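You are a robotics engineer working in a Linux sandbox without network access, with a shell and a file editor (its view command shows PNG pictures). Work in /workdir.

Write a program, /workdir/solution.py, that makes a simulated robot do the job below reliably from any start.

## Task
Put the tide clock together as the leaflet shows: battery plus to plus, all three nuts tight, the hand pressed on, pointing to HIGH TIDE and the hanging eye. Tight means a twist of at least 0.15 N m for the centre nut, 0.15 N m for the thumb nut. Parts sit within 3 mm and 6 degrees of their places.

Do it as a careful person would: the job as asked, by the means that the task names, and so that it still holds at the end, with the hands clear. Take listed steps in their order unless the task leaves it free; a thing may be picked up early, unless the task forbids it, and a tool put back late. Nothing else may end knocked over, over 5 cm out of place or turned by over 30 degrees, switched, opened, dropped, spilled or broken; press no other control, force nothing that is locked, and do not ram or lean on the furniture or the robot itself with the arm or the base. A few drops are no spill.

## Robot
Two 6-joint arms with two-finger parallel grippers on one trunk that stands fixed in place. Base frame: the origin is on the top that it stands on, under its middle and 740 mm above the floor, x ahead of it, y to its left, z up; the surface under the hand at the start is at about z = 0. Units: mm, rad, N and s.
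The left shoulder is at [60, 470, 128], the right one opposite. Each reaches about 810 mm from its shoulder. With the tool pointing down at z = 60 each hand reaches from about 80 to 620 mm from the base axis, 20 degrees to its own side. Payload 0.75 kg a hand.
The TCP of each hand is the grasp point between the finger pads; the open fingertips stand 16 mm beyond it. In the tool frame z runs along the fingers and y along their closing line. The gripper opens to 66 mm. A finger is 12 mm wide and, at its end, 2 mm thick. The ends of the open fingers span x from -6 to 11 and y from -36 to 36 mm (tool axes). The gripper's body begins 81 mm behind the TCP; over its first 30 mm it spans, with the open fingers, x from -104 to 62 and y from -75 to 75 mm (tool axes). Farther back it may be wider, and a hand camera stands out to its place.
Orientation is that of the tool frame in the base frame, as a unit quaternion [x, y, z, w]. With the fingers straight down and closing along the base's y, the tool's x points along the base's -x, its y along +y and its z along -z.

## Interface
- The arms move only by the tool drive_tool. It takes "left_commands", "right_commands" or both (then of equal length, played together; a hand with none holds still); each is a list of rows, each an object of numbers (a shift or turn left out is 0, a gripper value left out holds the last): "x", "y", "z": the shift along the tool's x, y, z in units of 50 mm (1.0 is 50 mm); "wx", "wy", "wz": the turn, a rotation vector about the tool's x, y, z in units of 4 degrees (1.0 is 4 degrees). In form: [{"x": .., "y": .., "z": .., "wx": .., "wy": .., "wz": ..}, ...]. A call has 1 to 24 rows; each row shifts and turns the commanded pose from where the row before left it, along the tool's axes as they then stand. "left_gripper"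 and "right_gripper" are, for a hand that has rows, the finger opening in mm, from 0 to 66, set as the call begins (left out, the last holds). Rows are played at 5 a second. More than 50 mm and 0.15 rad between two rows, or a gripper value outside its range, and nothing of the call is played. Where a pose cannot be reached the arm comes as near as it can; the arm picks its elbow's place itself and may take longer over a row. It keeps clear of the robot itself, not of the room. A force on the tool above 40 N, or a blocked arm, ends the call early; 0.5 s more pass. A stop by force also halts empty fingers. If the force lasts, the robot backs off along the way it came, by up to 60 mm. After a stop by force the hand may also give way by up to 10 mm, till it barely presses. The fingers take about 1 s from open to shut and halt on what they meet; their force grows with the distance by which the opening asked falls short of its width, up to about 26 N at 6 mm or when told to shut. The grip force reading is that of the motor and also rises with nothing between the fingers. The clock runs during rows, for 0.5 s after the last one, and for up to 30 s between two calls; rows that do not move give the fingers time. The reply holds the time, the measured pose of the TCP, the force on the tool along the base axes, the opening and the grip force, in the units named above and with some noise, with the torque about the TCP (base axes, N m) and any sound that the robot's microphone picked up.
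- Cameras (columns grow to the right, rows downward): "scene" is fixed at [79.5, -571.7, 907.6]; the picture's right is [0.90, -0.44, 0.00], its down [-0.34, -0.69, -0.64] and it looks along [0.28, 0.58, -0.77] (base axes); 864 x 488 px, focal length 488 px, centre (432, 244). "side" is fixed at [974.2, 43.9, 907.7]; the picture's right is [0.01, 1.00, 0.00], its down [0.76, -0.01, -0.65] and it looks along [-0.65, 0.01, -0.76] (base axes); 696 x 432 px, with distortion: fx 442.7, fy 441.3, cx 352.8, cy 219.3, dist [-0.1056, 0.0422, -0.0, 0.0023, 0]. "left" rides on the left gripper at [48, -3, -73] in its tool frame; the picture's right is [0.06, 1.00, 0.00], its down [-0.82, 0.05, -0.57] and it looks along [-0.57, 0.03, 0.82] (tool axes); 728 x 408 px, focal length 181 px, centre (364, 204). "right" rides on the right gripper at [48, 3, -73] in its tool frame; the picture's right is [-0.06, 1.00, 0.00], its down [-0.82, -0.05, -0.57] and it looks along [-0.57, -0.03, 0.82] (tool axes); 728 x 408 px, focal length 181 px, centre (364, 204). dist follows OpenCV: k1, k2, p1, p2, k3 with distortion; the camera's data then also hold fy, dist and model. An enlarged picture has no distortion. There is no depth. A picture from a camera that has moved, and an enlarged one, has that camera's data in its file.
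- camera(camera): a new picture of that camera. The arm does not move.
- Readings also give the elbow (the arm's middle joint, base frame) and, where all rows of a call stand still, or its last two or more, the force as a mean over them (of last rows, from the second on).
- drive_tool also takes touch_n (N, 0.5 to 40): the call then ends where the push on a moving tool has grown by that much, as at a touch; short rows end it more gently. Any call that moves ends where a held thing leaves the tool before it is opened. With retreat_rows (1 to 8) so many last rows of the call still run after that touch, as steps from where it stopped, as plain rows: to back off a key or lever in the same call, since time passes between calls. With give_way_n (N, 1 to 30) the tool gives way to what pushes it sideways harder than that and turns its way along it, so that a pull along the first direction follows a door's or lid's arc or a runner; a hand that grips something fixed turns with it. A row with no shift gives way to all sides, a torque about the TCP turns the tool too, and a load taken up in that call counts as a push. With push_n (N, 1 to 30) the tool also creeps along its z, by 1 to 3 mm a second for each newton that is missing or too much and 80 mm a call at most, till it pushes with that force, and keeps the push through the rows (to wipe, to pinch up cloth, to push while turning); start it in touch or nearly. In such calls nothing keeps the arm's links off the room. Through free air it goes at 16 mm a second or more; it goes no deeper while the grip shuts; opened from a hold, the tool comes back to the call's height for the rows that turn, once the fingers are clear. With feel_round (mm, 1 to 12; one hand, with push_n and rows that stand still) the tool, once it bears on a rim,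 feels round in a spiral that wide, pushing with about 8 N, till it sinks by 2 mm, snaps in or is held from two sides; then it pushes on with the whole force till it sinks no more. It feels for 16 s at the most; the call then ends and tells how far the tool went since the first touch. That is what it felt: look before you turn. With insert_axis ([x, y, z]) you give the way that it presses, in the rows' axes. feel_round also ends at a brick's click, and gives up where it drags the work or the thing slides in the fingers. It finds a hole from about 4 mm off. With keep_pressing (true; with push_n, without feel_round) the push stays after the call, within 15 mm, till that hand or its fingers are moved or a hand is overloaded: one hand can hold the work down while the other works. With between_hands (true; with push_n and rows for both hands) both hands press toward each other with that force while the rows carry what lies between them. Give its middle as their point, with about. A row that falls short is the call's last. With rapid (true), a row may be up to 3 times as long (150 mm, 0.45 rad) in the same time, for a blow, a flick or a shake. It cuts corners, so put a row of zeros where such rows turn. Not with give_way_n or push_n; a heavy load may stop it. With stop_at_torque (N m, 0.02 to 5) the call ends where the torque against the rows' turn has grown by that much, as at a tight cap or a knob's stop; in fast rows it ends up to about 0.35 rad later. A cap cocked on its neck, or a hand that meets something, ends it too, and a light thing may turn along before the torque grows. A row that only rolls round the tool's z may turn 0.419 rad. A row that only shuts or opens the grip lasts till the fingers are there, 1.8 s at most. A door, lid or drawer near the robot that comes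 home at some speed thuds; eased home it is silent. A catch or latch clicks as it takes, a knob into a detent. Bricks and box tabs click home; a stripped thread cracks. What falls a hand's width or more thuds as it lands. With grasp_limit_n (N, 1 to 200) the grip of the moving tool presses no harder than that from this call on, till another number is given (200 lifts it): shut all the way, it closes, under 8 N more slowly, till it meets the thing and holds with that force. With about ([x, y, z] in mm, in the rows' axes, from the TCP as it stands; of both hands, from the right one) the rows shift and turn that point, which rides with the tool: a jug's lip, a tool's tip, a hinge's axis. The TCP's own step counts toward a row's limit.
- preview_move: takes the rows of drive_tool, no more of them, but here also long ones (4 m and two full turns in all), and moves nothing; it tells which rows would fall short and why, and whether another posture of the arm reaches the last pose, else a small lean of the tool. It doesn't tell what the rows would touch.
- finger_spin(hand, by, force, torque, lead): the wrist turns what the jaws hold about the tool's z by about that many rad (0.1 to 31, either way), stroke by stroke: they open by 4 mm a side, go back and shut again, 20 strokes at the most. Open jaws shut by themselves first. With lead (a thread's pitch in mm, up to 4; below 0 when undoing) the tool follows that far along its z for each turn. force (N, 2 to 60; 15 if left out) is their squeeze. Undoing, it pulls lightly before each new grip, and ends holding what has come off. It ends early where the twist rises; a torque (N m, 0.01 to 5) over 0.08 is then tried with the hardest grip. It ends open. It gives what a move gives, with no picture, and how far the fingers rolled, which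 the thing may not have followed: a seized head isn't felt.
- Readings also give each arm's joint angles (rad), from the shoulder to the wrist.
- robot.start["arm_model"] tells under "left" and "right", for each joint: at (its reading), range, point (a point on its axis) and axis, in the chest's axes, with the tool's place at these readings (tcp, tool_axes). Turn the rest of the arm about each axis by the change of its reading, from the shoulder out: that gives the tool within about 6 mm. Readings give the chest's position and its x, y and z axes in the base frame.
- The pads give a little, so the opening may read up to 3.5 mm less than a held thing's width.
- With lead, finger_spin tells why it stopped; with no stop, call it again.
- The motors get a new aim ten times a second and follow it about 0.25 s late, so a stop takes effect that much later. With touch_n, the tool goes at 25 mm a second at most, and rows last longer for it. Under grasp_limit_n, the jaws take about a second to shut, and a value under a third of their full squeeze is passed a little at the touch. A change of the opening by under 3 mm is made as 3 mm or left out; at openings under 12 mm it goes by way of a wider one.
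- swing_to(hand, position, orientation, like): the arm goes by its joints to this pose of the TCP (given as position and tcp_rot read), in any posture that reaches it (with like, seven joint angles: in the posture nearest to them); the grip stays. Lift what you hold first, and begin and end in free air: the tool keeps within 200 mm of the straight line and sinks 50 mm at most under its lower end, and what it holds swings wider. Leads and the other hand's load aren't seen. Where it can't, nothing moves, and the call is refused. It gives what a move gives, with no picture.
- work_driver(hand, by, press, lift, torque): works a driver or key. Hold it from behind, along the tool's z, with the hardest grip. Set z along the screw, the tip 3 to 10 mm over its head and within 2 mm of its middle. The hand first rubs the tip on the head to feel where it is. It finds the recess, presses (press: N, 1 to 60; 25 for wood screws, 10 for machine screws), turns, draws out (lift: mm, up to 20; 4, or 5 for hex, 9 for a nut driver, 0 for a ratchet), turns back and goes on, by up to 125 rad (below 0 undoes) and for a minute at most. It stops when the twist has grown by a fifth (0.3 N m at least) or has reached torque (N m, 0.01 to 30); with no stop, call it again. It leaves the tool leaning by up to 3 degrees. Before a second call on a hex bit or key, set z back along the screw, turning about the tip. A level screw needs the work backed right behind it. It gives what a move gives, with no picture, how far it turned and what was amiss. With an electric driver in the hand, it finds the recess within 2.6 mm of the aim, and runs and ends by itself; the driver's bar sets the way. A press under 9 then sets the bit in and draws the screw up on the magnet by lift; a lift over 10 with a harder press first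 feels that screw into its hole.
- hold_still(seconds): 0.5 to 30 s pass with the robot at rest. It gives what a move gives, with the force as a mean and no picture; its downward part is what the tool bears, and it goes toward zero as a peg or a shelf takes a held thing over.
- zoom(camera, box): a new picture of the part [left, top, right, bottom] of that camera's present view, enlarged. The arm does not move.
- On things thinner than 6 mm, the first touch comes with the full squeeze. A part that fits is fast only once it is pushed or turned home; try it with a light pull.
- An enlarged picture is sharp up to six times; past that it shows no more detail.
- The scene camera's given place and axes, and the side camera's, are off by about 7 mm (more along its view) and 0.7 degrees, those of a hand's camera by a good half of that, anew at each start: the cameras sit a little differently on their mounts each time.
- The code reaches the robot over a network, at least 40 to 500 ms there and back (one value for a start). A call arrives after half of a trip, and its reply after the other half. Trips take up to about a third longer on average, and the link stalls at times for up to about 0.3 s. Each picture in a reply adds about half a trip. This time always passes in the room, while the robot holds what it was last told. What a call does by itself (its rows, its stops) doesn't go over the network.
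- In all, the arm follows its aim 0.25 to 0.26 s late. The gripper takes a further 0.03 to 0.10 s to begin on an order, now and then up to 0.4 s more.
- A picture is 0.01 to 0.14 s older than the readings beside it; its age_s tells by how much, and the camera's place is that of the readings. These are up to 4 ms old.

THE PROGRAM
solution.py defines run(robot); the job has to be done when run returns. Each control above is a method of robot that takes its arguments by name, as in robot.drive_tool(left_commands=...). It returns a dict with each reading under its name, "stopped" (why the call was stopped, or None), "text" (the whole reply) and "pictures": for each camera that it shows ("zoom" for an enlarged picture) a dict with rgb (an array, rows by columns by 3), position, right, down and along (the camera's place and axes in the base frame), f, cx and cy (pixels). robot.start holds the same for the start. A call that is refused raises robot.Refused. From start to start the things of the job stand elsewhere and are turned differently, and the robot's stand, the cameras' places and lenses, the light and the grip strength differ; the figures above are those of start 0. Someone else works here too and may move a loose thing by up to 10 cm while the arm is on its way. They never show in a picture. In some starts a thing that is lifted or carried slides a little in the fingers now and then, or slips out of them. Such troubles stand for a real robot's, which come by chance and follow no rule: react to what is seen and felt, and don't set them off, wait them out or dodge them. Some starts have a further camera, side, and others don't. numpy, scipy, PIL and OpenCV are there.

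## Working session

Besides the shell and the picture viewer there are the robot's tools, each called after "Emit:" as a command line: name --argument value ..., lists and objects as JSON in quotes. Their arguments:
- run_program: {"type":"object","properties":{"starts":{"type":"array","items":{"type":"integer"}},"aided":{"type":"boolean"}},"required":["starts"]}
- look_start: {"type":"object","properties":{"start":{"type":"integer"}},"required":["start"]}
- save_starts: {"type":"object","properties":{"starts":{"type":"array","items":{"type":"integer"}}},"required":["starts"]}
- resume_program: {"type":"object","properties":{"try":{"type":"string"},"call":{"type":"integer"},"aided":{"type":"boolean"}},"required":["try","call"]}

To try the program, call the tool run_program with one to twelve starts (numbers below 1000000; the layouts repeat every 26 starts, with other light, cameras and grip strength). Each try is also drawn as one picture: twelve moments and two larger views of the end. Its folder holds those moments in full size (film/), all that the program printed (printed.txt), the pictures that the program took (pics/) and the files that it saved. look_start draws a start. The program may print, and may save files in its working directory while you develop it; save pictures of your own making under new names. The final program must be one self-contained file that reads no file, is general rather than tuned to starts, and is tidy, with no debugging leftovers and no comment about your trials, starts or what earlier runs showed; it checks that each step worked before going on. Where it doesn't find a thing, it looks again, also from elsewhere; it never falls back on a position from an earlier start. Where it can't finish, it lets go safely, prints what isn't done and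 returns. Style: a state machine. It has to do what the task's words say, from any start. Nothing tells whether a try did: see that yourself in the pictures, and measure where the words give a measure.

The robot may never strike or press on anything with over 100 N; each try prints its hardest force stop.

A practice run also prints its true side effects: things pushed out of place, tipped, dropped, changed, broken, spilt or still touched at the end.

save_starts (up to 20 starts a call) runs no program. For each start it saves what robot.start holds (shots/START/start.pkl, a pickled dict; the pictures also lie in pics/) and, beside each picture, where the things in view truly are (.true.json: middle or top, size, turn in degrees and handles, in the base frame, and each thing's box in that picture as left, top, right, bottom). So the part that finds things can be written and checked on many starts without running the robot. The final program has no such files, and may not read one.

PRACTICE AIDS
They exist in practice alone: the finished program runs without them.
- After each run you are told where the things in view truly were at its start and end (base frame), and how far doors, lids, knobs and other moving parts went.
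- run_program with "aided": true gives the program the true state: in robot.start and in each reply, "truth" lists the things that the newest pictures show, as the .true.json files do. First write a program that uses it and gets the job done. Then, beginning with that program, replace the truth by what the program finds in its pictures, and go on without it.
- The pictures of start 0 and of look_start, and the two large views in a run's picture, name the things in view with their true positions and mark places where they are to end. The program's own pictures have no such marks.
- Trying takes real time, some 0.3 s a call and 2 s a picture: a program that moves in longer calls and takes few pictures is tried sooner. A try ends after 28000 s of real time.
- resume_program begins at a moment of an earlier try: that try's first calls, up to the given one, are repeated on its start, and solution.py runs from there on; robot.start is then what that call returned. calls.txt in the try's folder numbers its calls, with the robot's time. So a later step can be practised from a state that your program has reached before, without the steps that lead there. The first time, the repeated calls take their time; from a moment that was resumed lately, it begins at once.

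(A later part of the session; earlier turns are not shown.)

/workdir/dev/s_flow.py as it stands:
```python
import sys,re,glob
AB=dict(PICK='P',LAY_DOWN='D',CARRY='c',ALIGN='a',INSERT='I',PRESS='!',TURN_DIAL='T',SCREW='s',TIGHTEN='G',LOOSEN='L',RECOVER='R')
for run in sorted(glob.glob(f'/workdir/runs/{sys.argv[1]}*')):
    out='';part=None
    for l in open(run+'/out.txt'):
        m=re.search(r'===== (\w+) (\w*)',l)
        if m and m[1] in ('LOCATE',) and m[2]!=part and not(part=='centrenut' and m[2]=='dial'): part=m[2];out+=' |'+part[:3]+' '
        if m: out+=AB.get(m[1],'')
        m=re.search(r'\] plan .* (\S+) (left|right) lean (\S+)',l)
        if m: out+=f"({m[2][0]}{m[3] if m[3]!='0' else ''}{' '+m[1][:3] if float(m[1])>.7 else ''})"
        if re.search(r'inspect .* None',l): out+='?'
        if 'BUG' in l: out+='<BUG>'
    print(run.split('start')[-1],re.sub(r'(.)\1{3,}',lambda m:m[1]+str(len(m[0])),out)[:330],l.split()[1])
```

Emit:
run_program --starts '[52,53,54,55,56,57,58,59,60,61,62,64]' --aided true

```text
start 52: the program ran to its end; ended at 157 s after 87 calls; force stops 0; side effects: none; picture: runs/027_start52/film.png
truly, at the start (base frame, mm): tide clock back middle [344.0, 102.0, 35.0], turned -88.0 degrees; clock movement middle [254.0, 509.0, 30.0], turned -166.0 degrees; tide dial middle [385.0, 340.0, 26.0], turned -90.0 degrees; porthole rim middle [360.0, -149.0, 27.0], turned -180.0 degrees; battery middle [348.0, 264.0, 15.0], turned 18.0 degrees; centre nut middle [357.0, -56.0, 14.0], turned 81.0 degrees; clock hand middle [527.0, 487.0, 6.0], turned -89.0 degrees; thumb nut middle [182.0, -159.0, 7.0], turned -150.0 degrees; thumb nut middle [198.0, -306.0, 15.0], turned 95.0 degrees; movement board middle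 [335.0, 360.0, 10.0], turned -90.0 degrees; porthole board middle [323.0, -188.0, 4.0], turned -93.0 degrees; tide clock leaflet middle [593.0, 115.0, 133.0], turned -86.0 degrees; toy piano key C5 middle [832.0, -399.0, 119.0], slid to -0.0 (shut 0.0, open 8.0)
truly, at the end (base frame, mm): tide clock back middle [344.0, 102.0, 35.0], turned -88.0 degrees; clock movement middle [254.0, 509.0, 30.0], turned -166.0 degrees; tide dial middle [385.0, 340.0, 26.0], turned -90.0 degrees; porthole rim middle [360.0, -149.0, 27.0], turned -180.0 degrees; battery middle [348.0, 264.0, 15.0], turned 18.0 degrees; centre nut middle [357.0, -56.0, 14.0], turned 81.0 degrees; clock hand middle [527.0, 487.0, 6.0], turned -89.0 degrees; thumb nut middle [182.0, -159.0, 7.0], turned -150.0 degrees; thumb nut middle [198.0, -306.0, 15.0], turned 95.0 degrees; movement board middle [335.0, 360.0, 10.0], turned -90.0 degrees; porthole board middle [323.0, -188.0, 4.0], turned -93.0 degrees
truly, parts that move: toy piano key C5 slides from 0 (shut) to 8 (open) mm: -0 at the start, -0 to -0 on the way, -0 at the end
swapped
SURVEY: the leaflet isn't to be seen
SURVEY: the leaflet isn't to be seen
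SURVEY: the leaflet isn't to be seen
Not done: battery, movement, dial, centre nut, hand, rim, thumb nut, thumb nut.
calls 87 t 157 END None

start 53: the program ran to its end; ended at 1803 s after 802 calls; force stops 0; side effects: none; picture: runs/027_start53/film.png
truly, at the start (base frame, mm): tide clock back middle [265.0, 37.0, 35.0], turned -91.0 degrees; clock movement middle [318.0, 473.0, 31.0], turned -133.0 degrees; tide dial middle [343.0, 306.0, 26.0], turned -92.0 degrees; porthole rim middle [325.0, -165.0, 27.0], turned 146.0 degrees; battery middle [114.0, 243.0, 7.0], turned -57.0 degrees; centre nut middle [41.0, -72.0, 6.0], turned -162.0 degrees; clock hand middle [344.0, 195.0, 14.0], turned 97.0 degrees; thumb nut middle [90.0, -157.0, 7.0], turned -13.0 degrees; thumb nut middle [159.0, -167.0, 15.0], turned -91.0 degrees; tide clock leaflet middle [550.0, 50.0, 133.0], turned -90.0 degrees; porthole board middle [285.0, -210.0, 4.0], turned -90.0 degrees; movement board middle [294.0, 328.0, 10.0], turned -92.0 degrees
truly, at the end (base frame, mm): tide clock back middle [296.0, 55.0, 35.0], turned -67.0 degrees; clock movement middle [297.0, 56.0, 43.0], turned -66.0 degrees; tide dial middle [290.0, 52.0, 43.0], turned -66.0 degrees; porthole rim middle [290.0, 52.0, 37.0], turned 113.0 degrees; battery middle [262.0, 41.0, 29.0], turned -67.0 degrees; centre nut middle [289.0, 52.0, 54.0], turned 160.0 degrees; clock hand middle [300.0, 57.0, 67.0], turned -65.0 degrees; thumb nut middle [316.0, -11.0, 63.0], turned 163.0 degrees; thumb nut middle [262.0, 116.0, 62.0], turned 110.0 degrees; movement board middle [294.0, 328.0, 10.0], turned -92.0 degrees; porthole board middle [285.0, -210.0, 4.0], turned -90.0 degrees
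swapped
SCREW: the thumb nut isn't on its thread
audit thumb nut [-0.19, -0.29, -0.19, -0.21, -0.1, -0.1, -0.09]
audit thumb nut [-0.07, 0.0, 0.0, -0.31, -0.25, -0.21, -0.11]
audit centre nut [-0.17, -0.15, -0.05, 0.0, 0.1, -0.09, -0.26]
The tide clock is put together.
calls 802 t 1803 END centre nut

start 54: the program ran to its end; ended at 174 s after 68 calls; force stops 0; side effects: none; picture: runs/027_start54/film.png
truly, at the start (base frame, mm): tide clock back middle [305.0, 100.0, 35.0], turned -90.0 degrees; clock movement middle [279.0, 454.0, 33.0], turned 38.0 degrees; tide dial middle [394.0, 346.0, 26.0], turned -91.0 degrees; porthole rim middle [300.0, -214.0, 27.0], turned -12.0 degrees; battery middle [320.0, 263.0, 15.0], turned 41.0 degrees; centre nut middle [300.0, -39.0, 14.0], turned -64.0 degrees; clock hand middle [459.0, 414.0, 14.0], turned -63.0 degrees; thumb nut middle [532.0, -161.0, 7.0], turned -109.0 degrees; thumb nut middle [476.0, -155.0, 9.0], turned -35.0 degrees; movement board middle [344.0, 367.0, 10.0], turned -91.0 degrees; porthole board middle [335.0, -160.0, 4.0], turned -90.0 degrees; tide clock leaflet middle [600.0, 100.0, 133.0], turned -90.0 degrees
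truly, at the end (base frame, mm): tide clock back middle [305.0, 100.0, 35.0], turned -90.0 degrees; clock movement middle [279.0, 454.0, 33.0], turned 38.0 degrees; tide dial middle [394.0, 346.0, 26.0], turned -91.0 degrees; porthole rim middle [300.0, -214.0, 27.0], turned -12.0 degrees; battery middle [320.0, 263.0, 15.0], turned 41.0 degrees; centre nut middle [300.0, -39.0, 14.0], turned -64.0 degrees; clock hand middle [459.0, 414.0, 14.0], turned -63.0 degrees; thumb nut middle [532.0, -161.0, 7.0], turned -109.0 degrees; thumb nut middle [476.0, -155.0, 9.0], turned -35.0 degrees; movement board middle [344.0, 367.0, 10.0], turned -91.0 degrees; porthole board middle [335.0, -160.0, 4.0], turned -90.0 degrees; tide clock leaflet middle [600.0, 100.0, 133.0], turned -90.0 degrees
swapped
CALIBRATE: the right arm could not be calibrated
SURVEY: the right arm has no free way to [ 320. -470.  328.]
SURVEY: the right arm has no free way to [ 320. -470.  328.]
Not done: battery, movement, dial, centre nut, hand, rim, thumb nut, thumb nut.
calls 68 t 173 END None

start 55: the program ran to its end; ended at 1776 s after 779 calls; force stops 0; side effects: none; picture: runs/027_start55/film.png
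truly, at the start (base frame, mm): tide clock back middle [337.0, 134.0, 35.0], turned -96.0 degrees; clock movement middle [348.0, 537.0, 31.0], turned -27.0 degrees; tide dial middle [386.0, 370.0, 26.0], turned -90.0 degrees; porthole rim middle [352.0, -218.0, 27.0], turned 2.0 degrees; battery middle [196.0, 308.0, 13.0], turned -168.0 degrees; centre nut middle [318.0, 8.0, 6.0], turned -72.0 degrees; clock hand middle [253.0, 504.0, 14.0], turned 97.0 degrees; thumb nut middle [181.0, -161.0, 10.0], turned 48.0 degrees; thumb nut middle [557.0, -147.0, 7.0], turned -78.0 degrees; movement board middle [336.0, 390.0, 10.0], turned -90.0 degrees; porthole board middle [321.0, -173.0, 4.0], turned -88.0 degrees; tide clock leaflet middle [596.0, 111.0, 133.0], turned -93.0 degrees
truly, at the end (base frame, mm): tide clock back middle [308.0, 246.0, 35.0], turned 87.0 degrees; clock movement middle [307.0, 246.0, 43.0], turned 87.0 degrees; tide dial middle [316.0, 245.0, 44.0], turned 88.0 degrees; porthole rim middle [316.0, 245.0, 37.0], turned 87.0 degrees; battery middle [345.0, 244.0, 29.0], turned 87.0 degrees; centre nut middle [316.0, 246.0, 55.0], turned -52.0 degrees; clock hand middle [304.0, 246.0, 67.0], turned 88.0 degrees; thumb nut middle [319.0, 315.0, 63.0], turned 164.0 degrees; thumb nut middle [312.0, 177.0, 62.0], turned 74.0 degrees; movement board middle [316.0, 466.0, 10.0], turned -87.0 degrees; porthole board middle [321.0, -173.0, 4.0], turned -88.0 degrees
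truly, parts that move: toy piano key C5 sharp slides from 0 (shut) to 8 (open) mm: -0 at the start, -0 to -0 on the way, -0 at the end; toy piano key C5 slides from 0 (shut) to 8 (open) mm: -0 at the start, -0 to -0 on the way, -0 at the end; toy piano key D5 sharp slides from 0 (shut) to 8 (open) mm: -0 at the start, -0 to -0 on the way, -0 at the end; toy piano key D5 slides from 0 (shut) to 8 (open) mm: -0 at the start, -0 to -0 on the way, -0 at the end
swapped
SCREW: the thumb nut isn't on its thread
audit thumb nut [-0.18, -0.17, -0.17, -0.14, -0.13, -0.05, -0.06]
audit thumb nut [0.02, -0.23, -0.42, -0.33, -0.29, -0.27, -0.28]
audit centre nut [-0.23, -0.2, -0.12, -0.14, -0.08, -0.03, -0.03]
The tide clock is put together.
calls 779 t 1776 END centre nut

start 56: the program ran to its end; ended at 1887 s after 826 calls; force stops 0; side effects: none; picture: runs/027_start56/film.png
truly, at the start (base frame, mm): tide clock back middle [305.0, 100.0, 35.0], turned -90.0 degrees; clock movement middle [250.0, 478.0, 33.0], turned -122.0 degrees; tide dial middle [385.0, 340.0, 26.0], turned -90.0 degrees; porthole rim middle [338.0, -205.0, 27.0], turned 25.0 degrees; battery middle [321.0, 257.0, 15.0], turned 150.0 degrees; centre nut middle [327.0, -26.0, 10.0], turned -18.0 degrees; clock hand middle [397.0, 482.0, 14.0], turned -80.0 degrees; thumb nut middle [465.0, 38.0, 7.0], turned 34.0 degrees; thumb nut middle [55.0, -108.0, 7.0], turned -140.0 degrees; movement board middle [335.0, 360.0, 10.0], turned -90.0 degrees; porthole board middle [298.0, -165.0, 4.0], turned -93.0 degrees; toy piano key C5 middle [832.0, -399.0, 119.0], slid to -0.0 (shut 0.0, open 8.0)
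truly, at the end (base frame, mm): tide clock back middle [302.0, 99.0, 35.0], turned -90.0 degrees; clock movement middle [304.0, 99.0, 43.0], turned -89.0 degrees; tide dial middle [295.0, 99.0, 43.0], turned -88.0 degrees; porthole rim middle [295.0, 99.0, 37.0], turned 90.0 degrees; battery middle [266.0, 99.0, 29.0], turned -89.0 degrees; centre nut middle [295.0, 99.0, 54.0], turned 156.0 degrees; clock hand middle [307.0, 99.0, 67.0], turned -88.0 degrees; thumb nut middle [294.0, 168.0, 62.0], turned -9.0 degrees; thumb nut middle [295.0, 30.0, 63.0], turned 98.0 degrees; movement board middle [335.0, 360.0, 10.0], turned -90.0 degrees; porthole board middle [298.0, -165.0, 4.0], turned -93.0 degrees
truly, parts that move: toy piano key C5 slides from 0 (shut) to 8 (open) mm: -0 at the start, -0 to -0 on the way, -0 at the end
swapped
audit thumb nut [-0.15, -0.31, -0.28, -0.22, -0.17, -0.06, -0.09]
audit thumb nut [-0.27, -0.21, -0.18, -0.14, -0.15, -0.09, -0.05]
audit centre nut [0.03, -0.13, -0.23, -0.2, -0.26, -0.49, -0.9]
The tide clock is put together.
calls 826 t 1887 END centre nut

start 57: the program ran to its end; ended at 1804 s after 799 calls; force stops 0; side effects: none; picture: runs/027_start57/film.png
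truly, at the start (base frame, mm): tide clock back middle [305.0, 100.0, 35.0], turned -90.0 degrees; clock movement middle [296.0, 450.0, 33.0], turned -140.0 degrees; tide dial middle [385.0, 340.0, 26.0], turned -90.0 degrees; porthole rim middle [382.0, -120.0, 27.0], turned 40.0 degrees; battery middle [304.0, 236.0, 15.0], turned 95.0 degrees; centre nut middle [183.0, -53.0, 10.0], turned 88.0 degrees; clock hand middle [500.0, 416.0, 6.0], turned 177.0 degrees; thumb nut middle [448.0, 26.0, 7.0], turned -176.0 degrees; thumb nut middle [224.0, -277.0, 15.0], turned -178.0 degrees; porthole board middle [330.0, -151.0, 4.0], turned -84.0 degrees; movement board middle [335.0, 360.0, 10.0], turned -90.0 degrees; tide clock leaflet middle [600.0, 118.0, 133.0], turned -89.0 degrees
truly, at the end (base frame, mm): tide clock back middle [314.0, -1.0, 35.0], turned 71.0 degrees; clock movement middle [313.0, -1.0, 43.0], turned 71.0 degrees; tide dial middle [321.0, -3.0, 44.0], turned 71.0 degrees; porthole rim middle [321.0, -3.0, 37.0], turned -109.0 degrees; battery middle [349.0, -13.0, 29.0], turned 71.0 degrees; centre nut middle [321.0, -4.0, 55.0], turned 179.0 degrees; clock hand middle [310.0, 0.0, 67.0], turned 72.0 degrees; thumb nut middle [299.0, -69.0, 62.0], turned 113.0 degrees; thumb nut middle [344.0, 62.0, 63.0], turned -150.0 degrees; movement board middle [335.0, 360.0, 10.0], turned -90.0 degrees; porthole board middle [352.0, -224.0, 4.0], turned -76.0 degrees
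truly, parts that move: radio tuning knob turns from 0 (shut) to 270 (open) degrees: 0 at the start, 0 to 0 on the way, 0 at the end
swapped
PICK: the fingers missed the hand
SCREW: the thumb nut isn't on its thread
audit thumb nut [-0.23, -0.21, -0.19, -0.16, -0.13, -0.08, -0.08]
audit centre nut [-0.21, -0.15, -0.08, -0.06, -0.06, -0.03, -0.22]
The tide clock is put together.
calls 799 t 1804 END centre nut

start 58: the program ran to its end; ended at 1734 s after 782 calls; force stops 0; side effects: none; picture: runs/027_start58/film.png
truly, at the start (base frame, mm): tide clock back middle [305.0, 100.0, 35.0], turned -90.0 degrees; clock movement middle [202.0, 471.0, 30.0], turned 124.0 degrees; tide dial middle [395.0, 350.0, 26.0], turned -92.0 degrees; porthole rim middle [371.0, -189.0, 27.0], turned 99.0 degrees; battery middle [111.0, 294.0, 7.0], turned -96.0 degrees; centre nut middle [143.0, -36.0, 6.0], turned -39.0 degrees; clock hand middle [381.0, 501.0, 14.0], turned -56.0 degrees; thumb nut middle [149.0, -105.0, 7.0], turned -52.0 degrees; thumb nut middle [458.0, -31.0, 15.0], turned 32.0 degrees; movement board middle [346.0, 372.0, 10.0], turned -92.0 degrees; porthole board middle [351.0, -148.0, 4.0], turned -91.0 degrees; tide clock leaflet middle [599.0, 118.0, 133.0], turned -89.0 degrees
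truly, at the end (base frame, mm): tide clock back middle [284.0, 101.0, 35.0], turned -109.0 degrees; clock movement middle [285.0, 100.0, 43.0], turned -108.0 degrees; tide dial middle [277.0, 103.0, 44.0], turned -108.0 degrees; porthole rim middle [276.0, 104.0, 37.0], turned 71.0 degrees; battery middle [249.0, 112.0, 29.0], turned -108.0 degrees; centre nut middle [277.0, 103.0, 55.0], turned 140.0 degrees; clock hand middle [288.0, 99.0, 67.0], turned -108.0 degrees; thumb nut middle [255.0, 38.0, 62.0], turned 50.0 degrees; thumb nut middle [299.0, 169.0, 63.0], turned -114.0 degrees; movement board middle [346.0, 372.0, 10.0], turned -92.0 degrees; porthole board middle [351.0, -148.0, 4.0], turned -91.0 degrees
SURVEY: the leaflet isn't to be seen
SURVEY: the leaflet isn't to be seen
SCREW: the thumb nut isn't on its thread
audit thumb nut [-0.22, -0.18, -0.16, -0.1, -0.11, -0.05, -0.07]
audit thumb nut [0.11, -0.16, -0.43, -0.4, -0.31, -0.3, -0.22]
audit centre nut [-0.23, -0.2, -0.12, -0.08, -0.05, -0.03, -0.04]
The tide clock is put together.
calls 782 t 1734 END centre nut

start 59: the program ran to its end; ended at 2027 s after 875 calls; force stops 0; side effects: none; picture: runs/027_start59/film.png
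truly, at the start (base frame, mm): tide clock back middle [320.0, 95.0, 35.0], turned -92.0 degrees; clock movement middle [288.0, 516.0, 29.0], turned -95.0 degrees; tide dial middle [385.0, 340.0, 26.0], turned -90.0 degrees; porthole rim middle [350.0, -131.0, 27.0], turned -164.0 degrees; battery middle [224.0, 370.0, 15.0], turned -54.0 degrees; centre nut middle [286.0, -29.0, 14.0], turned -46.0 degrees; clock hand middle [272.0, 394.0, 14.0], turned -179.0 degrees; thumb nut middle [188.0, -301.0, 11.0], turned -66.0 degrees; thumb nut middle [171.0, -146.0, 15.0], turned 114.0 degrees; movement board middle [335.0, 360.0, 10.0], turned -90.0 degrees; porthole board middle [301.0, -155.0, 4.0], turned -88.0 degrees; toy piano key C5 middle [832.0, -399.0, 119.0], slid to -0.0 (shut 0.0, open 8.0)
truly, at the end (base frame, mm): tide clock back middle [318.0, 96.0, 35.0], turned -93.0 degrees; clock movement middle [319.0, 96.0, 43.0], turned -92.0 degrees; tide dial middle [310.0, 96.0, 44.0], turned -92.0 degrees; porthole rim middle [311.0, 96.0, 37.0], turned -93.0 degrees; battery middle [281.0, 98.0, 29.0], turned -93.0 degrees; centre nut middle [310.0, 96.0, 55.0], turned 134.0 degrees; clock hand middle [322.0, 96.0, 67.0], turned -91.0 degrees; thumb nut middle [313.0, 165.0, 63.0], turned -134.0 degrees; thumb nut middle [306.0, 27.0, 62.0], turned -118.0 degrees; movement board middle [335.0, 360.0, 10.0], turned -90.0 degrees; porthole board middle [301.0, -155.0, 4.0], turned -88.0 degrees
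truly, parts that move: toy piano key C5 slides from 0 (shut) to 8 (open) mm: -0 at the start, -0 to -0 on the way, -0 at the end
PICK: the fingers missed the thumb nut
audit thumb nut [-0.17, -0.25, -0.24, -0.2, -0.09, -0.12, -0.1]
audit thumb nut [-0.26, -0.18, -0.19, -0.08, -0.05, -0.06, 0.01]
audit centre nut [-0.05, -0.2, -0.29, -0.17, -0.21, -0.11, -0.02]
The tide clock is put together.
calls 875 t 2027 END centre nut

start 60: the program ran to its end; ended at 2160 s after 896 calls; force stops 0; side effects: none; picture: runs/027_start60/film.png
truly, at the start (base frame, mm): tide clock back middle [311.0, 78.0, 35.0], turned -86.0 degrees; clock movement middle [331.0, 473.0, 33.0], turned 180.0 degrees; tide dial middle [385.0, 340.0, 26.0], turned -90.0 degrees; porthole rim middle [347.0, -204.0, 27.0], turned -81.0 degrees; battery middle [206.0, 328.0, 15.0], turned -59.0 degrees; centre nut middle [144.0, 4.0, 6.0], turned -38.0 degrees; clock hand middle [325.0, 571.0, 6.0], turned -86.0 degrees; thumb nut middle [218.0, -118.0, 15.0], turned 122.0 degrees; thumb nut middle [150.0, -147.0, 7.0], turned -162.0 degrees; movement board middle [335.0, 360.0, 10.0], turned -90.0 degrees; porthole board middle [331.0, -168.0, 4.0], turned -91.0 degrees; toy piano key C5 middle [832.0, -399.0, 119.0], slid to -0.0 (shut 0.0, open 8.0)
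truly, at the end (base frame, mm): tide clock back middle [287.0, 85.0, 35.0], turned -86.0 degrees; clock movement middle [288.0, 85.0, 43.0], turned -86.0 degrees; tide dial middle [279.0, 84.0, 43.0], turned -87.0 degrees; porthole rim middle [279.0, 85.0, 37.0], turned 94.0 degrees; battery middle [250.0, 82.0, 30.0], turned -86.0 degrees; centre nut middle [279.0, 84.0, 54.0], turned 112.0 degrees; clock hand middle [291.0, 85.0, 67.0], turned -86.0 degrees; thumb nut middle [275.0, 153.0, 63.0], turned -50.0 degrees; thumb nut middle [284.0, 15.0, 62.0], turned -29.0 degrees; movement board middle [335.0, 360.0, 10.0], turned -90.0 degrees; porthole board middle [331.0, -168.0, 4.0], turned -91.0 degrees
truly, parts that move: toy piano key C5 slides from 0 (shut) to 8 (open) mm: -0 at the start, -0 to -0 on the way, -0 at the end
PICK: the left arm was stopped: stopped in row 6 (left hand): the held thing left the tool; the 
CARRY: the left arm was stopped: stopped in row 8 (left hand): the held thing left the tool; the 
SCREW: the thumb nut isn't on its thread
audit thumb nut [-0.19, -0.13, -0.16, -0.11, -0.04, -0.01, 0.01]
audit thumb nut [-0.03, -0.25, -0.24, -0.19, -0.2, -0.16, -0.09]
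audit centre nut [-0.23, -0.18, -0.21, -0.16, -0.12, -0.06, -0.18]
The tide clock is put together.
calls 896 t 2160 END centre nut

start 61: the program ran to its end; ended at 2141 s after 882 calls; force stops 0; side effects: none; picture: runs/027_start61/film.png
truly, at the start (base frame, mm): tide clock back middle [316.0, 37.0, 35.0], turned -91.0 degrees; clock movement middle [331.0, 512.0, 29.0], turned -138.0 degrees; tide dial middle [356.0, 331.0, 26.0], turned -85.0 degrees; porthole rim middle [379.0, -201.0, 27.0], turned -88.0 degrees; battery middle [216.0, 327.0, 15.0], turned 4.0 degrees; centre nut middle [305.0, -77.0, 14.0], turned -15.0 degrees; clock hand middle [290.0, 419.0, 14.0], turned 128.0 degrees; thumb nut middle [237.0, -213.0, 15.0], turned -30.0 degrees; thumb nut middle [56.0, -174.0, 7.0], turned 17.0 degrees; movement board middle [305.0, 346.0, 10.0], turned -85.0 degrees; porthole board middle [334.0, -202.0, 4.0], turned -88.0 degrees; toy piano key C5 middle [832.0, -449.0, 119.0], slid to -0.0 (shut 0.0, open 8.0)
truly, at the end (base frame, mm): tide clock back middle [311.0, 44.0, 35.0], turned -85.0 degrees; clock movement middle [312.0, 44.0, 43.0], turned -84.0 degrees; tide dial middle [303.0, 44.0, 43.0], turned -84.0 degrees; porthole rim middle [303.0, 43.0, 37.0], turned -85.0 degrees; battery middle [274.0, 41.0, 30.0], turned -85.0 degrees; centre nut middle [303.0, 43.0, 54.0], turned 129.0 degrees; clock hand middle [315.0, 45.0, 67.0], turned -84.0 degrees; thumb nut middle [309.0, -25.0, 62.0], turned 99.0 degrees; thumb nut middle [297.0, 112.0, 63.0], turned -155.0 degrees; movement board middle [305.0, 346.0, 10.0], turned -85.0 degrees; porthole board middle [334.0, -202.0, 4.0], turned -88.0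 degrees
truly, parts that move: toy piano key C5 slides from 0 (shut) to 8 (open) mm: -0 at the start, -0 to -0 on the way, -0 at the end
PICK: the fingers missed the centre nut
audit thumb nut [-0.2, -0.22, -0.23, -0.19, -0.06, -0.13, -0.14]
audit thumb nut [0.03, -0.03, -0.32, -0.47, -0.41, -0.33, -0.26]
audit centre nut [0.04, -0.06, -0.22, -0.26, -0.18, -0.14, -0.03]
The tide clock is put together.
calls 882 t 2141 END centre nut

start 62: the program ran to its end; ended at 2488 s after 1014 calls; force stops 0; side effects: none; picture: runs/027_start62/film.png
truly, at the start (base frame, mm): tide clock back middle [346.0, 96.0, 35.0], turned -94.0 degrees; clock movement middle [376.0, 575.0, 25.0], turned 12.0 degrees; tide dial middle [385.0, 340.0, 26.0], turned -90.0 degrees; porthole rim middle [383.0, -158.0, 27.0], turned -92.0 degrees; battery middle [140.0, -10.0, 7.0], turned -78.0 degrees; centre nut middle [288.0, -80.0, 14.0], turned -174.0 degrees; clock hand middle [211.0, 549.0, 6.0], turned -11.0 degrees; thumb nut middle [196.0, -236.0, 10.0], turned 118.0 degrees; thumb nut middle [197.0, -168.0, 9.0], turned 70.0 degrees; movement board middle [335.0, 360.0, 10.0], turned -90.0 degrees; porthole board middle [338.0, -157.0, 4.0], turned -92.0 degrees; tide clock leaflet middle [600.0, 100.0, 133.0], turned -90.0 degrees
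truly, at the end (base frame, mm): tide clock back middle [339.0, 98.0, 35.0], turned -94.0 degrees; clock movement middle [340.0, 98.0, 43.0], turned -94.0 degrees; tide dial middle [332.0, 99.0, 44.0], turned -94.0 degrees; porthole rim middle [332.0, 99.0, 37.0], turned -94.0 degrees; battery middle [303.0, 101.0, 29.0], turned -94.0 degrees; centre nut middle [331.0, 99.0, 55.0], turned 107.0 degrees; clock hand middle [343.0, 98.0, 67.0], turned -94.0 degrees; thumb nut middle [327.0, 30.0, 63.0], turned -88.0 degrees; thumb nut middle [337.0, 167.0, 62.0], turned -64.0 degrees; movement board middle [335.0, 360.0, 10.0], turned -90.0 degrees; porthole board middle [338.0, -157.0, 4.0], turned -92.0 degrees
truly, parts that move: radio tuning knob turns from 0 (shut) to 270 (open) degrees: 0 at the start, 0 to 0 on the way, 0 at the end; toy piano key C5 slides from 0 (shut) to 8 (open) mm: -0 at the start, -0 to -0 on the way, -0 at the end; toy piano key C5 sharp slides from 0 (shut) to 8 (open) mm: -0 at the start, -0 to -0 on the way, -0 at the end; toy piano key D5 slides from 0 (shut) to 8 (open) mm: -0 at the start, -0 to -0 on the way, -0 at the end; toy piano key D5 sharp slides from 0 (shut) to 8 (open) mm: -0 at the start, -0 to -0 on the way, -0 at the end; toy piano key E5 slides from 0 (shut) to 8 (open) mm: -0 at the start, -0 to -0 on the way, -0 at the end; toy piano key F5 slides from 0 (shut) to 8 (open) mm: -0 at the start, -0 to -0 on the way, -0 at the end
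swapped
ALIGN: the left arm was stopped: stopped in row 8 (left hand): the held thing left the tool; the 
PICK: the fingers missed the centre nut
PICK: the left arm was stopped: stopped in row 8 (left hand): the held thing left the tool; the 
LOCATE: the thumb nut isn't to be seen
audit thumb nut [-0.25, -0.27, -0.21, -0.21, -0.17, -0.08, -0.18]
audit thumb nut [-0.13, -0.42, -0.38, -0.4, -0.38, -0.29, -0.18]
audit centre nut [-0.07, -0.21, -0.23, -0.18, -0.32, -0.31, -0.56]
The tide clock is put together.
calls 1014 t 2488 END centre nut

start 64: the program ran to its end; ended at 1984 s after 822 calls; force stops 0; side effects: none; picture: runs/027_start64/film.png
truly, at the start (base frame, mm): tide clock back middle [341.0, 116.0, 35.0], turned -87.0 degrees; clock movement middle [273.0, 461.0, 33.0], turned 26.0 degrees; tide dial middle [385.0, 340.0, 26.0], turned -90.0 degrees; porthole rim middle [339.0, -175.0, 27.0], turned -88.0 degrees; battery middle [136.0, 286.0, 7.0], turned -64.0 degrees; centre nut middle [106.0, 36.0, 6.0], turned 38.0 degrees; clock hand middle [413.0, 488.0, 14.0], turned 34.0 degrees; thumb nut middle [548.0, -161.0, 7.0], turned 130.0 degrees; thumb nut middle [250.0, -272.0, 15.0], turned -180.0 degrees; movement board middle [335.0, 360.0, 10.0], turned -90.0 degrees; porthole board middle [294.0, -177.0, 4.0], turned -88.0 degrees
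truly, at the end (base frame, mm): tide clock back middle [336.0, 115.0, 35.0], turned -89.0 degrees; clock movement middle [337.0, 115.0, 43.0], turned -88.0 degrees; tide dial middle [328.0, 114.0, 44.0], turned -83.0 degrees; porthole rim middle [328.0, 115.0, 37.0], turned -88.0 degrees; battery middle [299.0, 114.0, 29.0], turned -88.0 degrees; centre nut middle [328.0, 114.0, 55.0], turned -123.0 degrees; clock hand middle [340.0, 115.0, 67.0], turned -88.0 degrees; thumb nut middle [326.0, 184.0, 63.0], turned 3.0 degrees; thumb nut middle [330.0, 46.0, 62.0], turned -10.0 degrees; movement board middle [335.0, 360.0, 10.0], turned -90.0 degrees; porthole board middle [294.0, -177.0, 4.0], turned -88.0 degrees
truly, parts that move: toy piano key C5 sharp slides from 0 (shut) to 8 (open) mm: -0 at the start, -0 to -0 on the way, -0 at the end; toy piano key C5 slides from 0 (shut) to 8 (open) mm: -0 at the start, -0 to -0 on the way, -0 at the end; toy piano key D5 sharp slides from 0 (shut) to 8 (open) mm: -0 at the start, -0 to -0 on the way, -0 at the end; toy piano key D5 slides from 0 (shut) to 8 (open) mm: -0 at the start, -0 to -0 on the way, -0 at the end
PICK: the right arm was stopped: stopped in row 6 (right hand): the held thing left the tool; th
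LAY_DOWN: the right arm was stopped: stopped in row 4 (right hand): the held thing left the tool; th
audit thumb nut [-0.22, -0.21, -0.21, -0.08, -0.1, -0.14, -0.13]
audit thumb nut [-0.05, -0.33, -0.41, -0.34, -0.25, -0.21, -0.14]
audit centre nut [-0.05, -0.29, -0.26, -0.18, -0.15, -0.07, -0.07]
The tide clock is put together.
calls 822 t 1984 END centre nut
```

```bash
cd /workdir; python3 dev/s_flow.py 027; for s in 53 55 57 58 60 64; do grep -h 'AUDIT truth' runs/027_start$s/out.txt | cut -c1-330; done
```

```text
52 RRR 154]
53  |bat (l)PcaI |mov (l)PcaI |dia (l)PcaI |cen (r-10 1.3)PD(l)PcaIs9GsG |han (l)PcaI |rim (r)PcaI |thu (r)PD(l)PcaIsRs7GsG(r)PcaIs7G 1800]
54 RRR 173]
55  |bat (l 1.1)PcaI |mov (l)PcaI |dia (l)PcaI |cen (l)P?(r10 0.9)PD(l)PcaIs8GsG |han (l)PcaI |rim (r32 3.9)PcaI |thu (r-20 2.2)PD(l)PcaIsR?s7G(r 1.0)PD(l)PcaIs7G 1774]
56  |bat (l 1.1)PcaI |mov (l)PcaI |dia (l)PcaI |cen (l-32 3.3)PD(l)PcaIs9G |han (l)PcaI |rim (r10 1.8)PcaI |thu (l-10 1.9)PD(l)PcaIs7GsGsGsG(r)PD(l)PcaIs7GsG 1884]
57  |bat (l)PcaI |mov (l)PcaI |dia (l)PcaI |cen (r-10 1.9)PD(l)PcaIs6TsG |han (l)PR(l)PcaI |rim (r10 1.8)PcaI |thu (l10 2.0)PD(l)PcaIs6GsG(r)PD(l)PcaIsRs7G 1800]
58 RR |bat (l)PcaI |mov (l-32 3.9)PcaI |dia (l)PcaI |cen (l)PcaIs8G |han (l)PcaI |rim (r 1.6)PcaI |thu (l 1.7)PcaIsR?s7GsG(r10 1.6)PD(l)PcaIs6G 1731]
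59  |bat (l)PcaI |mov (l)PcaI |dia (l)PcaI |cen (l)PcaIs7GsG |han (l)PcaI |rim (r 1.3)PcaI |thu (r)PD(l)PcaIs7GsGsG(r-32 3.6)PD(l10 1.8)P(l)PR?(r-10 2.0)PD(l)PcaIs8GsG 2024]
60  |bat (l)PcaI |mov (l)PR(l)PcR?(l 15.)PD(l 10.)PD(l)PcaI |dia (l)PcaI |cen (l)PcaIs8GTsG |han (l 0.7)PcaI |rim (r 0.8)PcaI |thu (r)PD(l)PcaIsRs7GsG(r)PD(l)PcaIs6G 2155]
61  |bat (l)PcaI |mov (l)PcaI |dia (l)PcaI |cen (r)PR(r)PD(l)PcaIs8G |han (l)PcaIcaIcaI |rim (r)PcaI |thu (r)PcaIs6GssG(r 0.8)PD(l)PcaIs7G 2138]
62  |bat (l)PcaI |mov (l)PcaI |dia (l)PcaR(l)PcaI |cen (r)PR?(r10 1.4)PD(l)PcaIs10GsG |han (l-20 3.3)PcaI |rim (r20 2.2)PcaI |thu (r 1.1)PD(l)PcaIs8G(r 1.9)PD(l)PR?(l 18.)PD?10R(l 5.6)PD(l)PcaIs6GsG 2483]
64  |bat (l)PcaI |mov (l)PcaI |dia (l)PcaI |cen (l)PcaIs8GsG |han (l)PcaI |rim (r20 2.6)PcaI |thu (r)PD(l)PcaIs7G(r-20 2.4)PR(r-20 2.6)PDR?(r)PD(l)PcaIs6GsG 1981]
[745 1697] AUDIT truth [[[262, 41, 29, -67]], [[298, 57, 43, -67]], [[290, 53, 43, -68]], [[289, 53, 54, 158], [316, -11, 63, 136], [262, 116, 62, 95]], [[300, 58, 67, -67]], [[290, 52, 37, 113]], [[296, 56, 35, -67]]]
[715 1651] AUDIT truth [[[345, 244, 29, 87]], [[307, 246, 43, 87]], [[316, 246, 43, 88]], [[316, 246, 54, -84], [320, 315, 63, 134], [313, 177, 62, 71]], [[304, 246, 67, 88]], [[316, 245, 37, 87]], [[308, 246, 35, 87]]]
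[760 1737] AUDIT truth [[[349, -13, 29, 71]], [[313, 0, 43, 71]], [[322, -3, 43, 71]], [[322, -3, 54, 141], [299, -69, 62, 113], [344, 62, 63, -180]], [[310, 1, 67, 72]], [[321, -3, 37, -109]], [[314, -1, 35, 71]]]
[720 1617] AUDIT truth [[[249, 113, 29, -108]], [[285, 100, 43, -109]], [[277, 104, 43, -109]], [[277, 103, 54, 107], [254, 38, 62, 48], [299, 168, 63, -144]], [[288, 99, 67, -109]], [[276, 104, 37, 71]], [[284, 101, 35, -109]]]
[837 2042] AUDIT truth [[[251, 82, 30, -85]], [[289, 85, 43, -86]], [[280, 84, 43, -87]], [[280, 84, 54, 111], [275, 153, 63, -51], [285, 15, 62, -31]], [[292, 85, 67, -86]], [[280, 84, 37, 94]], [[288, 84, 35, -86]]]
[763 1869] AUDIT truth [[[299, 114, 29, -88]], [[337, 115, 43, -89]], [[327, 115, 43, -89]], [[328, 115, 54, -151], [326, 184, 63, -30], [330, 46, 62, -12]], [[340, 115, 67, -88]], [[328, 116, 37, -88]], [[336, 115, 35, -89]]]
```

```bash
cd /workdir; n=$(grep -n "isn't on its thread" runs/027_start55/out.txt | head -1 | cut -d: -f1); sed -n "$((n-45)),$((n+3))p" runs/027_start55/out.txt | grep -v stage | cut -c1-190
```

```text
[468 1079] descend right [-0.01  0.94  0.02  0.22 -0.02  0.05] F [1.3 1.  2.7]
[469 1081] grip 0 22.1
[470 1083] ===== LAY_DOWN thumbnut cpu 254
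[473 1095] descend right [-1.21  1.64  1.8   0.07  0.5   0.03] F [0.  1.9 1.3]
[474 1098] descend right [ 0.81 -0.02  0.86 -0.19 -0.14  0.17] F [0.1 2.  1. ]
[478 1103] grip 33 33.0
[480 1107] grip 66 66.0
[480 1107] ===== LOCATE thumbnut cpu 254
[484 1114] inspect thumb nut [ 145.57  -29.91    0.19 -132.66    0.  ] marks [0.64] [[181, -161, 10, 48], [135, -30, 7, 103]]
[484 1114] ===== CHECK thumbnut cpu 259
[484 1114] ===== PLAN_PICK thumbnut cpu 259
[484 1114] plan thumb nut direct 0.03 left lean 0 38.94 [346.83 202.95  56.28 -95.59   0.  ]
[484 1114] ===== PICK thumbnut cpu 259
[487 1128] glance thumb nut True 0.87 145 [ 0.69  0.04 -0.07  0.    0.   -0.  ]
[488 1130] grip 39 39.4
[489 1133] descend left [ 2.77  3.5   1.88 -0.    0.43  0.01] F [ 0.4 -0.8  1.6]
[490 1136] descend left [-2.23 -0.66  0.12  0.07 -0.07 -0.16] F [ 0.1 -1.2  1.6]
[491 1138] descend left [-0.19  0.42  0.92 -0.01 -0.14  0.09] F [ 0.5 -1.3  1.7]
[492 1140] grip 0 23.0
[494 1143] load thumb nut 0.9 change [-0.1  -0.71  0.24 -0.64  0.42 -0.01] vs plan [-0.05 -0.08 -3.28 -0.23  0.63  0.  ] w 23.0
[494 1143] ===== CARRY thumbnut cpu 260
[497 1151] load thumb nut 0.9 change [ 0.02 -0.03 -0.04 -0.15 -0.08 -0.01] vs plan [-0.07 -0.06 -3.24 -0.09  0.72  0.01] w 23.0
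[498 1151] stands True 0.64 617 [-0.24 -0.14  0.01] [[338, 133, 35, -96]]
[498 1151] ===== ALIGN thumbnut cpu 261
[499 1155] descend left [-1.57 -1.5   2.71 -0.09  0.06 -0.09] F [1.2 0.5 1.6]
[500 1158] descend left [ 0.66 -0.18  0.1  -0.16 -0.44 -0.08] F [ 0.2 -0.5  1.9]
[501 1161] descend left [-0.21  0.31 -0.17 -0.16  0.13  0.16] F [ 0.5 -0.7  2. ]
[502 1161] load thumb nut 0.9 change [-0.07 -0.02  0.07  0.04  0.2   0.03] vs plan [-0.04 -0.07 -3.3  -0.28  0.79 -0.02] w 23.0
[503 1161] stands True 0.64 424 [ 0.09 -0.66  0.02] [[338, 133, 35, -96]]
[503 1161] ===== INSERT thumbnut cpu 262
[507 1166] load thumb nut 0.86 change [ 0.27  0.31  1.25 -0.43 -0.17 -0.  ] vs plan [-0.56 -0.03 -4.54  0.08  1.07 -0.02] w 23.0
[509 1178] twist 5.5 off [ 0.11  0.84  2.58 -0.67 -0.49  1.36] F [-0.1  0.7  2.1] Mz 0.05 lag -3 w 22.8 
[510 1179] bear 6.0 off [ 0.1   0.94  2.48 -0.67 -0.49  1.36] F [ 2.2 -1.4 12.2] Mz 0.04 lag -3 w 22.8 
[511 1179] load thumb nut 0.86 change [ 0.14  0.26  2.02  0.54 -0.74  0.01] vs plan [-0.61  0.11 -6.56  0.45  0.24 -0.03] w 22.8
[512 1184] roll -5.11 38.0 tip [-2.17 70.55 53.33] F [1.4 0.3 4.7] Mz -0.39 lag -36 w 38.4 
[512 1184] ===== SCREW thumbnut cpu 264
[513 1184] glance thumb nut False 0.14 23 [-0.2  70.03 60.49] [[181, -161, 10, 48], [314, 177, 68, 157]] [[316, 245, 43, 88]] [[309, 246, 35, 88]]
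[513 1184] TROUBLE the thumb nut isn't on its thread
[513 1184] ===== RECOVER thumbnut cpu 265
[515 1187] grip 49 48.8
[517 1190] grip 66 65.8
```

```bash
cd /workdir; cat dev/s_tight.py; python3 dev/s_tight.py 027 | cut -c1-230
```

```text
import sys,re,glob
for run in sorted(glob.glob(f'/workdir/runs/{sys.argv[1]}*')):
    cur=None
    for l in open(run+'/out.txt'):
        m=re.search(r'===== (\w+) (\w*)',l)
        if m:
            if cur: print(run[-2:],cur[0],cur[1][:5],f'{sum(a for a,_,_ in cur[2]):.1f}rad',' '.join(f'{z*100:.0f}/{g}' for a,z,g in cur[2][-7:]))
            cur=(l.split()[0],m[2],[]) if m[1]=='TIGHTEN' else None
        m=re.search(r'twist (\S+) .*Mz (\S+) lag (\S+)',l)
        if m and cur: cur[2].append((float(m[1]),float(m[2]),int(m[3])))
53 [309 centr 5.2rad 3/8 8/6 4/2 2/6 3/5 7/8 4/8
53 [355 centr 0.6rad 4/10 11/16 37/32
53 [572 thumb 5.1rad 4/12 2/12 6/9 2/6 7/11 0/7 2/8
53 [610 thumb 1.6rad 9/6 6/7 7/9 6/7 20/21 27/21 39/28
53 [708 thumb 3.1rad 4/8 6/9 8/9 10/3 26/21 25/21 36/24
55 [299 centr 5.2rad 5/2 4/3 6/4 2/-7 3/4 2/-1 1/2
55 [343 centr 0.7rad 1/1 10/6 21/10 35/19
55 [557 thumb 4.8rad 9/7 20/10 23/14 26/11 25/19 29/16 24/17
55 [677 thumb 5.1rad 7/3 8/1 4/-6 1/-2 12/6 17/5 28/16
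56 [300 centr 4.6rad 4/7 3/16 5/16 6/13 13/25 26/33 25/28
56 [494 thumb 5.4rad 5/16 4/15 7/14 6/19 4/21 4/26 5/25
56 [534 thumb 3.0rad 15/25 23/28 25/29 24/31 22/28 15/23 15/20
56 [573 thumb 0.4rad 20/27 20/29 14/27
56 [599 thumb 1.0rad 20/35 20/30 12/21 3/11 27/32 26/34
56 [707 thumb 5.4rad 8/19 10/21 10/20 10/24 1/9 19/32 29/31
56 [748 thumb 0.2rad 33/37
57 [320 centr 5.0rad 7/13 3/8 7/14 6/10 6/9 10/19 33/23
57 [538 thumb 5.6rad 8/11 5/13 7/9 5/15 9/7 3/8 4/9
57 [578 thumb 4.6rad 0/3 5/9 7/6 13/13 13/9 15/13 35/25
57 [719 thumb 3.8rad 3/9 -1/0 17/9 20/7 22/17 28/19 31/24
58 [330 centr 4.8rad 1/-2 2/6 3/-3 -2/-4 7/3 21/14 34/25
58 [537 thumb 5.6rad 4/-3 4/-1 6/-5 4/-4 6/2 -1/-1 2/0
58 [575 thumb 2.1rad 4/2 5/4 16/12 25/22 28/26 32/22 34/26
58 [682 thumb 4.9rad 10/9 8/8 -2/-1 -6/-12 18/3 22/5 30/15
59 [261 centr 5.4rad 6/5 6/4 6/7 1/2 3/12 3/8 4/8
59 [305 centr 1.3rad 3/6 3/11 3/7 10/16 27/27 39/31
59 [507 thumb 5.5rad 8/10 5/4 1/4 2/5 2/6 6/5 1/3
59 [547 thumb 3.1rad 13/14 21/15 24/20 28/22 17/19 19/19 12/9
59 [583 thumb 0.2rad 24/20
59 [755 thumb 5.3rad 5/8 1/2 4/1 6/9 2/6 7/6 5/9
59 [792 thumb 1.9rad 4/6 8/9 3/3 1/-4 13/4 27/24 33/25
60 [380 centr 5.7rad 7/7 1/11 4/4 5/8 1/1 3/13 14/18
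60 [443 centr 0.3rad 28/22 27/29 25/22
60 [659 thumb 5.6rad 1/10 4/6 4/9 4/10 4/8 4/9 6/7
60 [704 thumb 1.0rad 7/8 7/7 8/12 24/25 31/31
60 [802 thumb 4.9rad 6/9 10/11 2/5 22/23 30/27 25/24 20/18
61 [351 centr 3.5rad 5/10 3/8 7/11 7/14 12/15 27/28 37/25
61 [589 thumb 5.7rad 7/9 4/11 8/2 5/7 8/7 5/6 7/10
61 [639 thumb 3.3rad 7/7 2/10 3/11 13/14 16/16 36/25 33/27
61 [775 thumb 5.0rad 7/15 8/18 9/17 1/13 6/25 32/32 33/41
62 [374 centr 5.2rad 2/5 -1/5 2/2 4/4 3/4 0/3 5/-1
62 [417 centr 1.5rad 5/-1 5/6 1/-5 2/-1 27/16 36/20
62 [615 thumb 4.3rad 2/-7 3/-9 6/-1 21/12 25/11 25/13 32/20
62 [882 thumb 5.6rad 0/-2 5/-3 6/0 7/1 9/-1 3/2 4/-4
62 [922 thumb 1.8rad 7/0 11/2 11/5 19/8 23/12 30/16 33/19
64 [282 centr 4.1rad 0/-1 1/-7 2/-3 0/-9 5/-5 1/-5 21/4
64 [320 centr 0.2rad 26/10 31/21
64 [517 thumb 5.0rad 5/-2 4/-1 5/0 6/1 16/7 31/11 32/17
64 [686 thumb 5.5rad 5/-2 4/9 6/9 4/12 2/3 1/2 4/7
64 [727 thumb 4.6rad 3/6 7/7 9/5 5/-4 16/12 10/7 33/25
```

```bash
cd /workdir; cut -c1-220 runs/027_start54/out.txt | head -30; ls runs/027_start54/v | tr '\n' ' '; grep -h "cand leaflet" runs/027_start*/out.txt | cut -c1-100 | head -20;  grep -h "cand leaflet" runs/026_start*/out.txt | cut -c1-60 | head -8; grep -h "cand back" runs/027_start*/out.txt | cut -c1-130
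```

```text
[0 0] SWAPPED
[0 0] ===== SURVEY  cpu 0
[30 61] cand leaflet [(0.58, [206.0, -234.0, 0.0]), (0.56, [518.0, 88.0, 1.0]), (0.22, [503.0, 32.0, -1.0])]
[30 61] cand back [(0.68, [305.0, 89.0, 18.0]), (0.25, [291.0, 112.0, 19.0]), (0.2, [288.0, 89.0, 20.0])]
[30 61] ===== CALIBRATE  cpu 4
[59 150] calib left [287.88  97.03   0.    -0.32   0.  ] [1.22 0.97 2.01 3.52 3.77 0.54 0.77 0.83 0.62] [-0.   -0.   -0.4  -1.01  0.58 -0.01 -1.09 -0.55  1.1  -1.05  0.2  -0.62  0.33  0.02 -1.07 -0.43]
[68 173] TROUBLE the right arm could not be calibrated
[68 173] ===== RECOVER  cpu 20
[68 173] ===== SURVEY  cpu 20
[68 173] TROUBLE the right arm has no free way to [ 320. -470.  328.]
[68 173] ===== RECOVER  cpu 20
[68 173] ===== SURVEY  cpu 20
[68 173] TROUBLE the right arm has no free way to [ 320. -470.  328.]
[68 173] ===== RECOVER  cpu 21
[68 173] ===== SURVEY  cpu 21
[68 173] AUDIT truth [[[320, 263, 15, 41]], [[279, 454, 33, 38]], [[394, 346, 26, -91]], [[300, -39, 14, -64], [532, -161, 7, -109], [476, -155, 9, -35]], [[459, 414, 14, -63]], [[300, -214, 27, -12]], [[305, 100, 35, -9
[68 173] TROUBLE the right arm has no free way to [ 320. -470.  238.]
0006.png 0008.png 0010.png 0016.png 0019.png 0021.png 0023.png 0025.png 0028.png 0032.png 0033.png 0035.png 0037.png 0040.png 0043.png 0046.png 0048.png 0051.png 0054.png 0057.png 0059.png 0063.png 0064.png 0066.png 0068.png [30 52] cand leaflet [(0.18, [194.0, 320.0, -0.0]), (0.15, [177.0, -253.0, -0.0]), (0.14, [197.0, 41
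[58 103] cand leaflet [(0.25, [177.0, -253.0, 0.0]), (0.14, [202.0, 442.0, 0.0]), (0.0, [179.0, -189
[86 154] cand leaflet [(0.18, [202.0, 441.0, 0.0]), (0.14, [194.0, 321.0, -0.0]), (0.01, [176.0, -25
[30 55] cand leaflet [(0.85, [440.0, 69.0, 1.0]), (0.47, [158.0, -133.0, 0.0]), (0.37, [163.0, 409.0
[75 165] cand leaflet [(0.84, [461.0, 52.0, 5.0]), (0.43, [172.0, 404.0, 1.0]), (0.43, [166.0, -137.
[30 61] cand leaflet [(0.58, [206.0, -234.0, 0.0]), (0.56, [518.0, 88.0, 1.0]), (0.22, [503.0, 32.0,
[30 54] cand leaflet [(0.74, [493.0, 143.0, 1.0]), (0.47, [193.0, 458.0, -2.0]), (0.24, [194.0, -265
[75 164] cand leaflet [(0.72, [511.0, 102.0, 2.0]), (0.45, [216.0, 451.0, 0.0]), (0.06, [502.0, 77.0
[30 56] cand leaflet [(0.85, [489.0, 75.0, 5.0]), (0.31, [208.0, 318.0, -1.0]), (0.29, [209.0, 383.0
[74 165] cand leaflet [(0.84, [503.0, 90.0, 3.0]), (0.5, [169.0, -190.0, 1.0]), (0.29, [199.0, 395.0
[30 56] cand leaflet [(0.86, [507.0, 147.0, 3.0]), (0.4, [195.0, 438.0, 0.0]), (0.39, [197.0, 311.0,
[73 160] cand leaflet [(0.84, [510.0, 124.0, 6.0]), (0.26, [213.0, 272.0, -0.0]), (0.13, [214.0, 423
[30 54] cand leaflet [(0.34, [514.0, 104.0, 1.0]), (0.24, [213.0, 298.0, -0.0]), (0.2, [203.0, -203.
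[58 107] cand leaflet [(0.46, [207.0, -202.0, -1.0]), (0.38, [514.0, 98.0, 1.0]), (0.2, [213.0, 300.
[86 159] cand leaflet [(0.63, [513.0, 99.0, 2.0]), (0.32, [213.0, 296.0, -1.0]), (0.06, [505.0, 48.0
[130 270] cand leaflet [(0.86, [500.0, 119.0, 6.0]), (0.4, [214.0, -72.0, 1.0]), (0.27, [220.0, -202
[30 53] cand leaflet [(0.87, [498.0, 74.0, 0.0]), (0.49, [136.0, -99.0, 0.0]), (0.39, [205.0, 370.0,
[75 158] cand leaflet [(0.87, [500.0, 74.0, 1.0]), (0.56, [206.0, 295.0, -1.0]), (0.4, [207.0, 385.0
[30 59] cand leaflet [(0.87, [499.0, 89.0, 1.0]), (0.13, [194.0, 320.0, -0.0]), (0.08, [179.0, -209.
[75 175] cand leaflet [(0.85, [503.0, 105.0, 4.0]), (0.53, [207.0, -77.0, 1.0]), (0.23, [193.0, -215
[30 52] cand leaflet [(0.85, [496.0, 104.0, 1.0]), (0.56, [1
[74 154] cand leaflet [(0.81, [505.0, 101.0, -1.0]), (0.57, 
[30 53] cand leaflet [(0.87, [459.0, 64.0, -3.0]), (0.5, [15
[73 152] cand leaflet [(0.85, [462.0, 57.0, 1.0]), (0.5, [16
[30 52] cand leaflet [(0.81, [516.0, 91.0, 4.0]), (0.44, [23
[82 176] cand leaflet [(0.84, [494.0, 98.0, 4.0]), (0.44, [2
[30 54] cand leaflet [(0.85, [494.0, 141.0, 5.0]), (0.44, [1
[75 160] cand leaflet [(0.85, [510.0, 122.0, 6.0]), (0.53, [
[30 55] cand back [(0.78, [262.0, 35.0, 19.0]), (0.76, [245.0, 53.0, 19.0]), (0.47, [270.0, 50.0, 18.0])]
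[30 61] cand back [(0.68, [305.0, 89.0, 18.0]), (0.25, [291.0, 112.0, 19.0]), (0.2, [288.0, 89.0, 20.0])]
[30 54] cand back [(0.71, [327.0, 155.0, 14.0]), (0.24, [294.0, 145.0, 16.0]), (0.16, [324.0, 198.0, 19.0])]
[523 1215] cand back [(0.43, [326.0, 245.0, 17.0]), (0.11, [336.0, 227.0, 18.0]), (0.05, [434.0, 248.0, 57.0])]
[30 56] cand back [(0.67, [286.0, 99.0, 20.0]), (0.23, [294.0, 77.0, 18.0])]
[30 56] cand back [(0.75, [305.0, 124.0, 15.0]), (0.35, [283.0, 127.0, 16.0]), (0.17, [306.0, 81.0, 17.0])]
[86 159] cand back [(0.79, [299.0, 83.0, 28.0]), (0.14, [302.0, 38.0, 17.0]), (0.12, [254.0, 83.0, 21.0])]
[30 53] cand back [(0.57, [310.0, 100.0, 20.0]), (0.33, [294.0, 107.0, 22.0]), (0.14, [451.0, -494.0, 17.0])]
[30 59] cand back [(0.59, [295.0, 70.0, 15.0]), (0.22, [279.0, 66.0, 17.0]), (0.17, [290.0, 25.0, 17.0])]
[30 57] cand back [(0.46, [269.0, 69.0, 19.0]), (0.4, [326.0, 33.0, 19.0]), (0.35, [312.0, 24.0, 19.0])]
[30 55] cand back [(0.75, [321.0, 80.0, 24.0]), (0.14, [322.0, 128.0, 17.0]), (0.13, [276.0, 84.0, 16.0])]
[30 56] cand back [(0.84, [322.0, 125.0, 20.0])]
```

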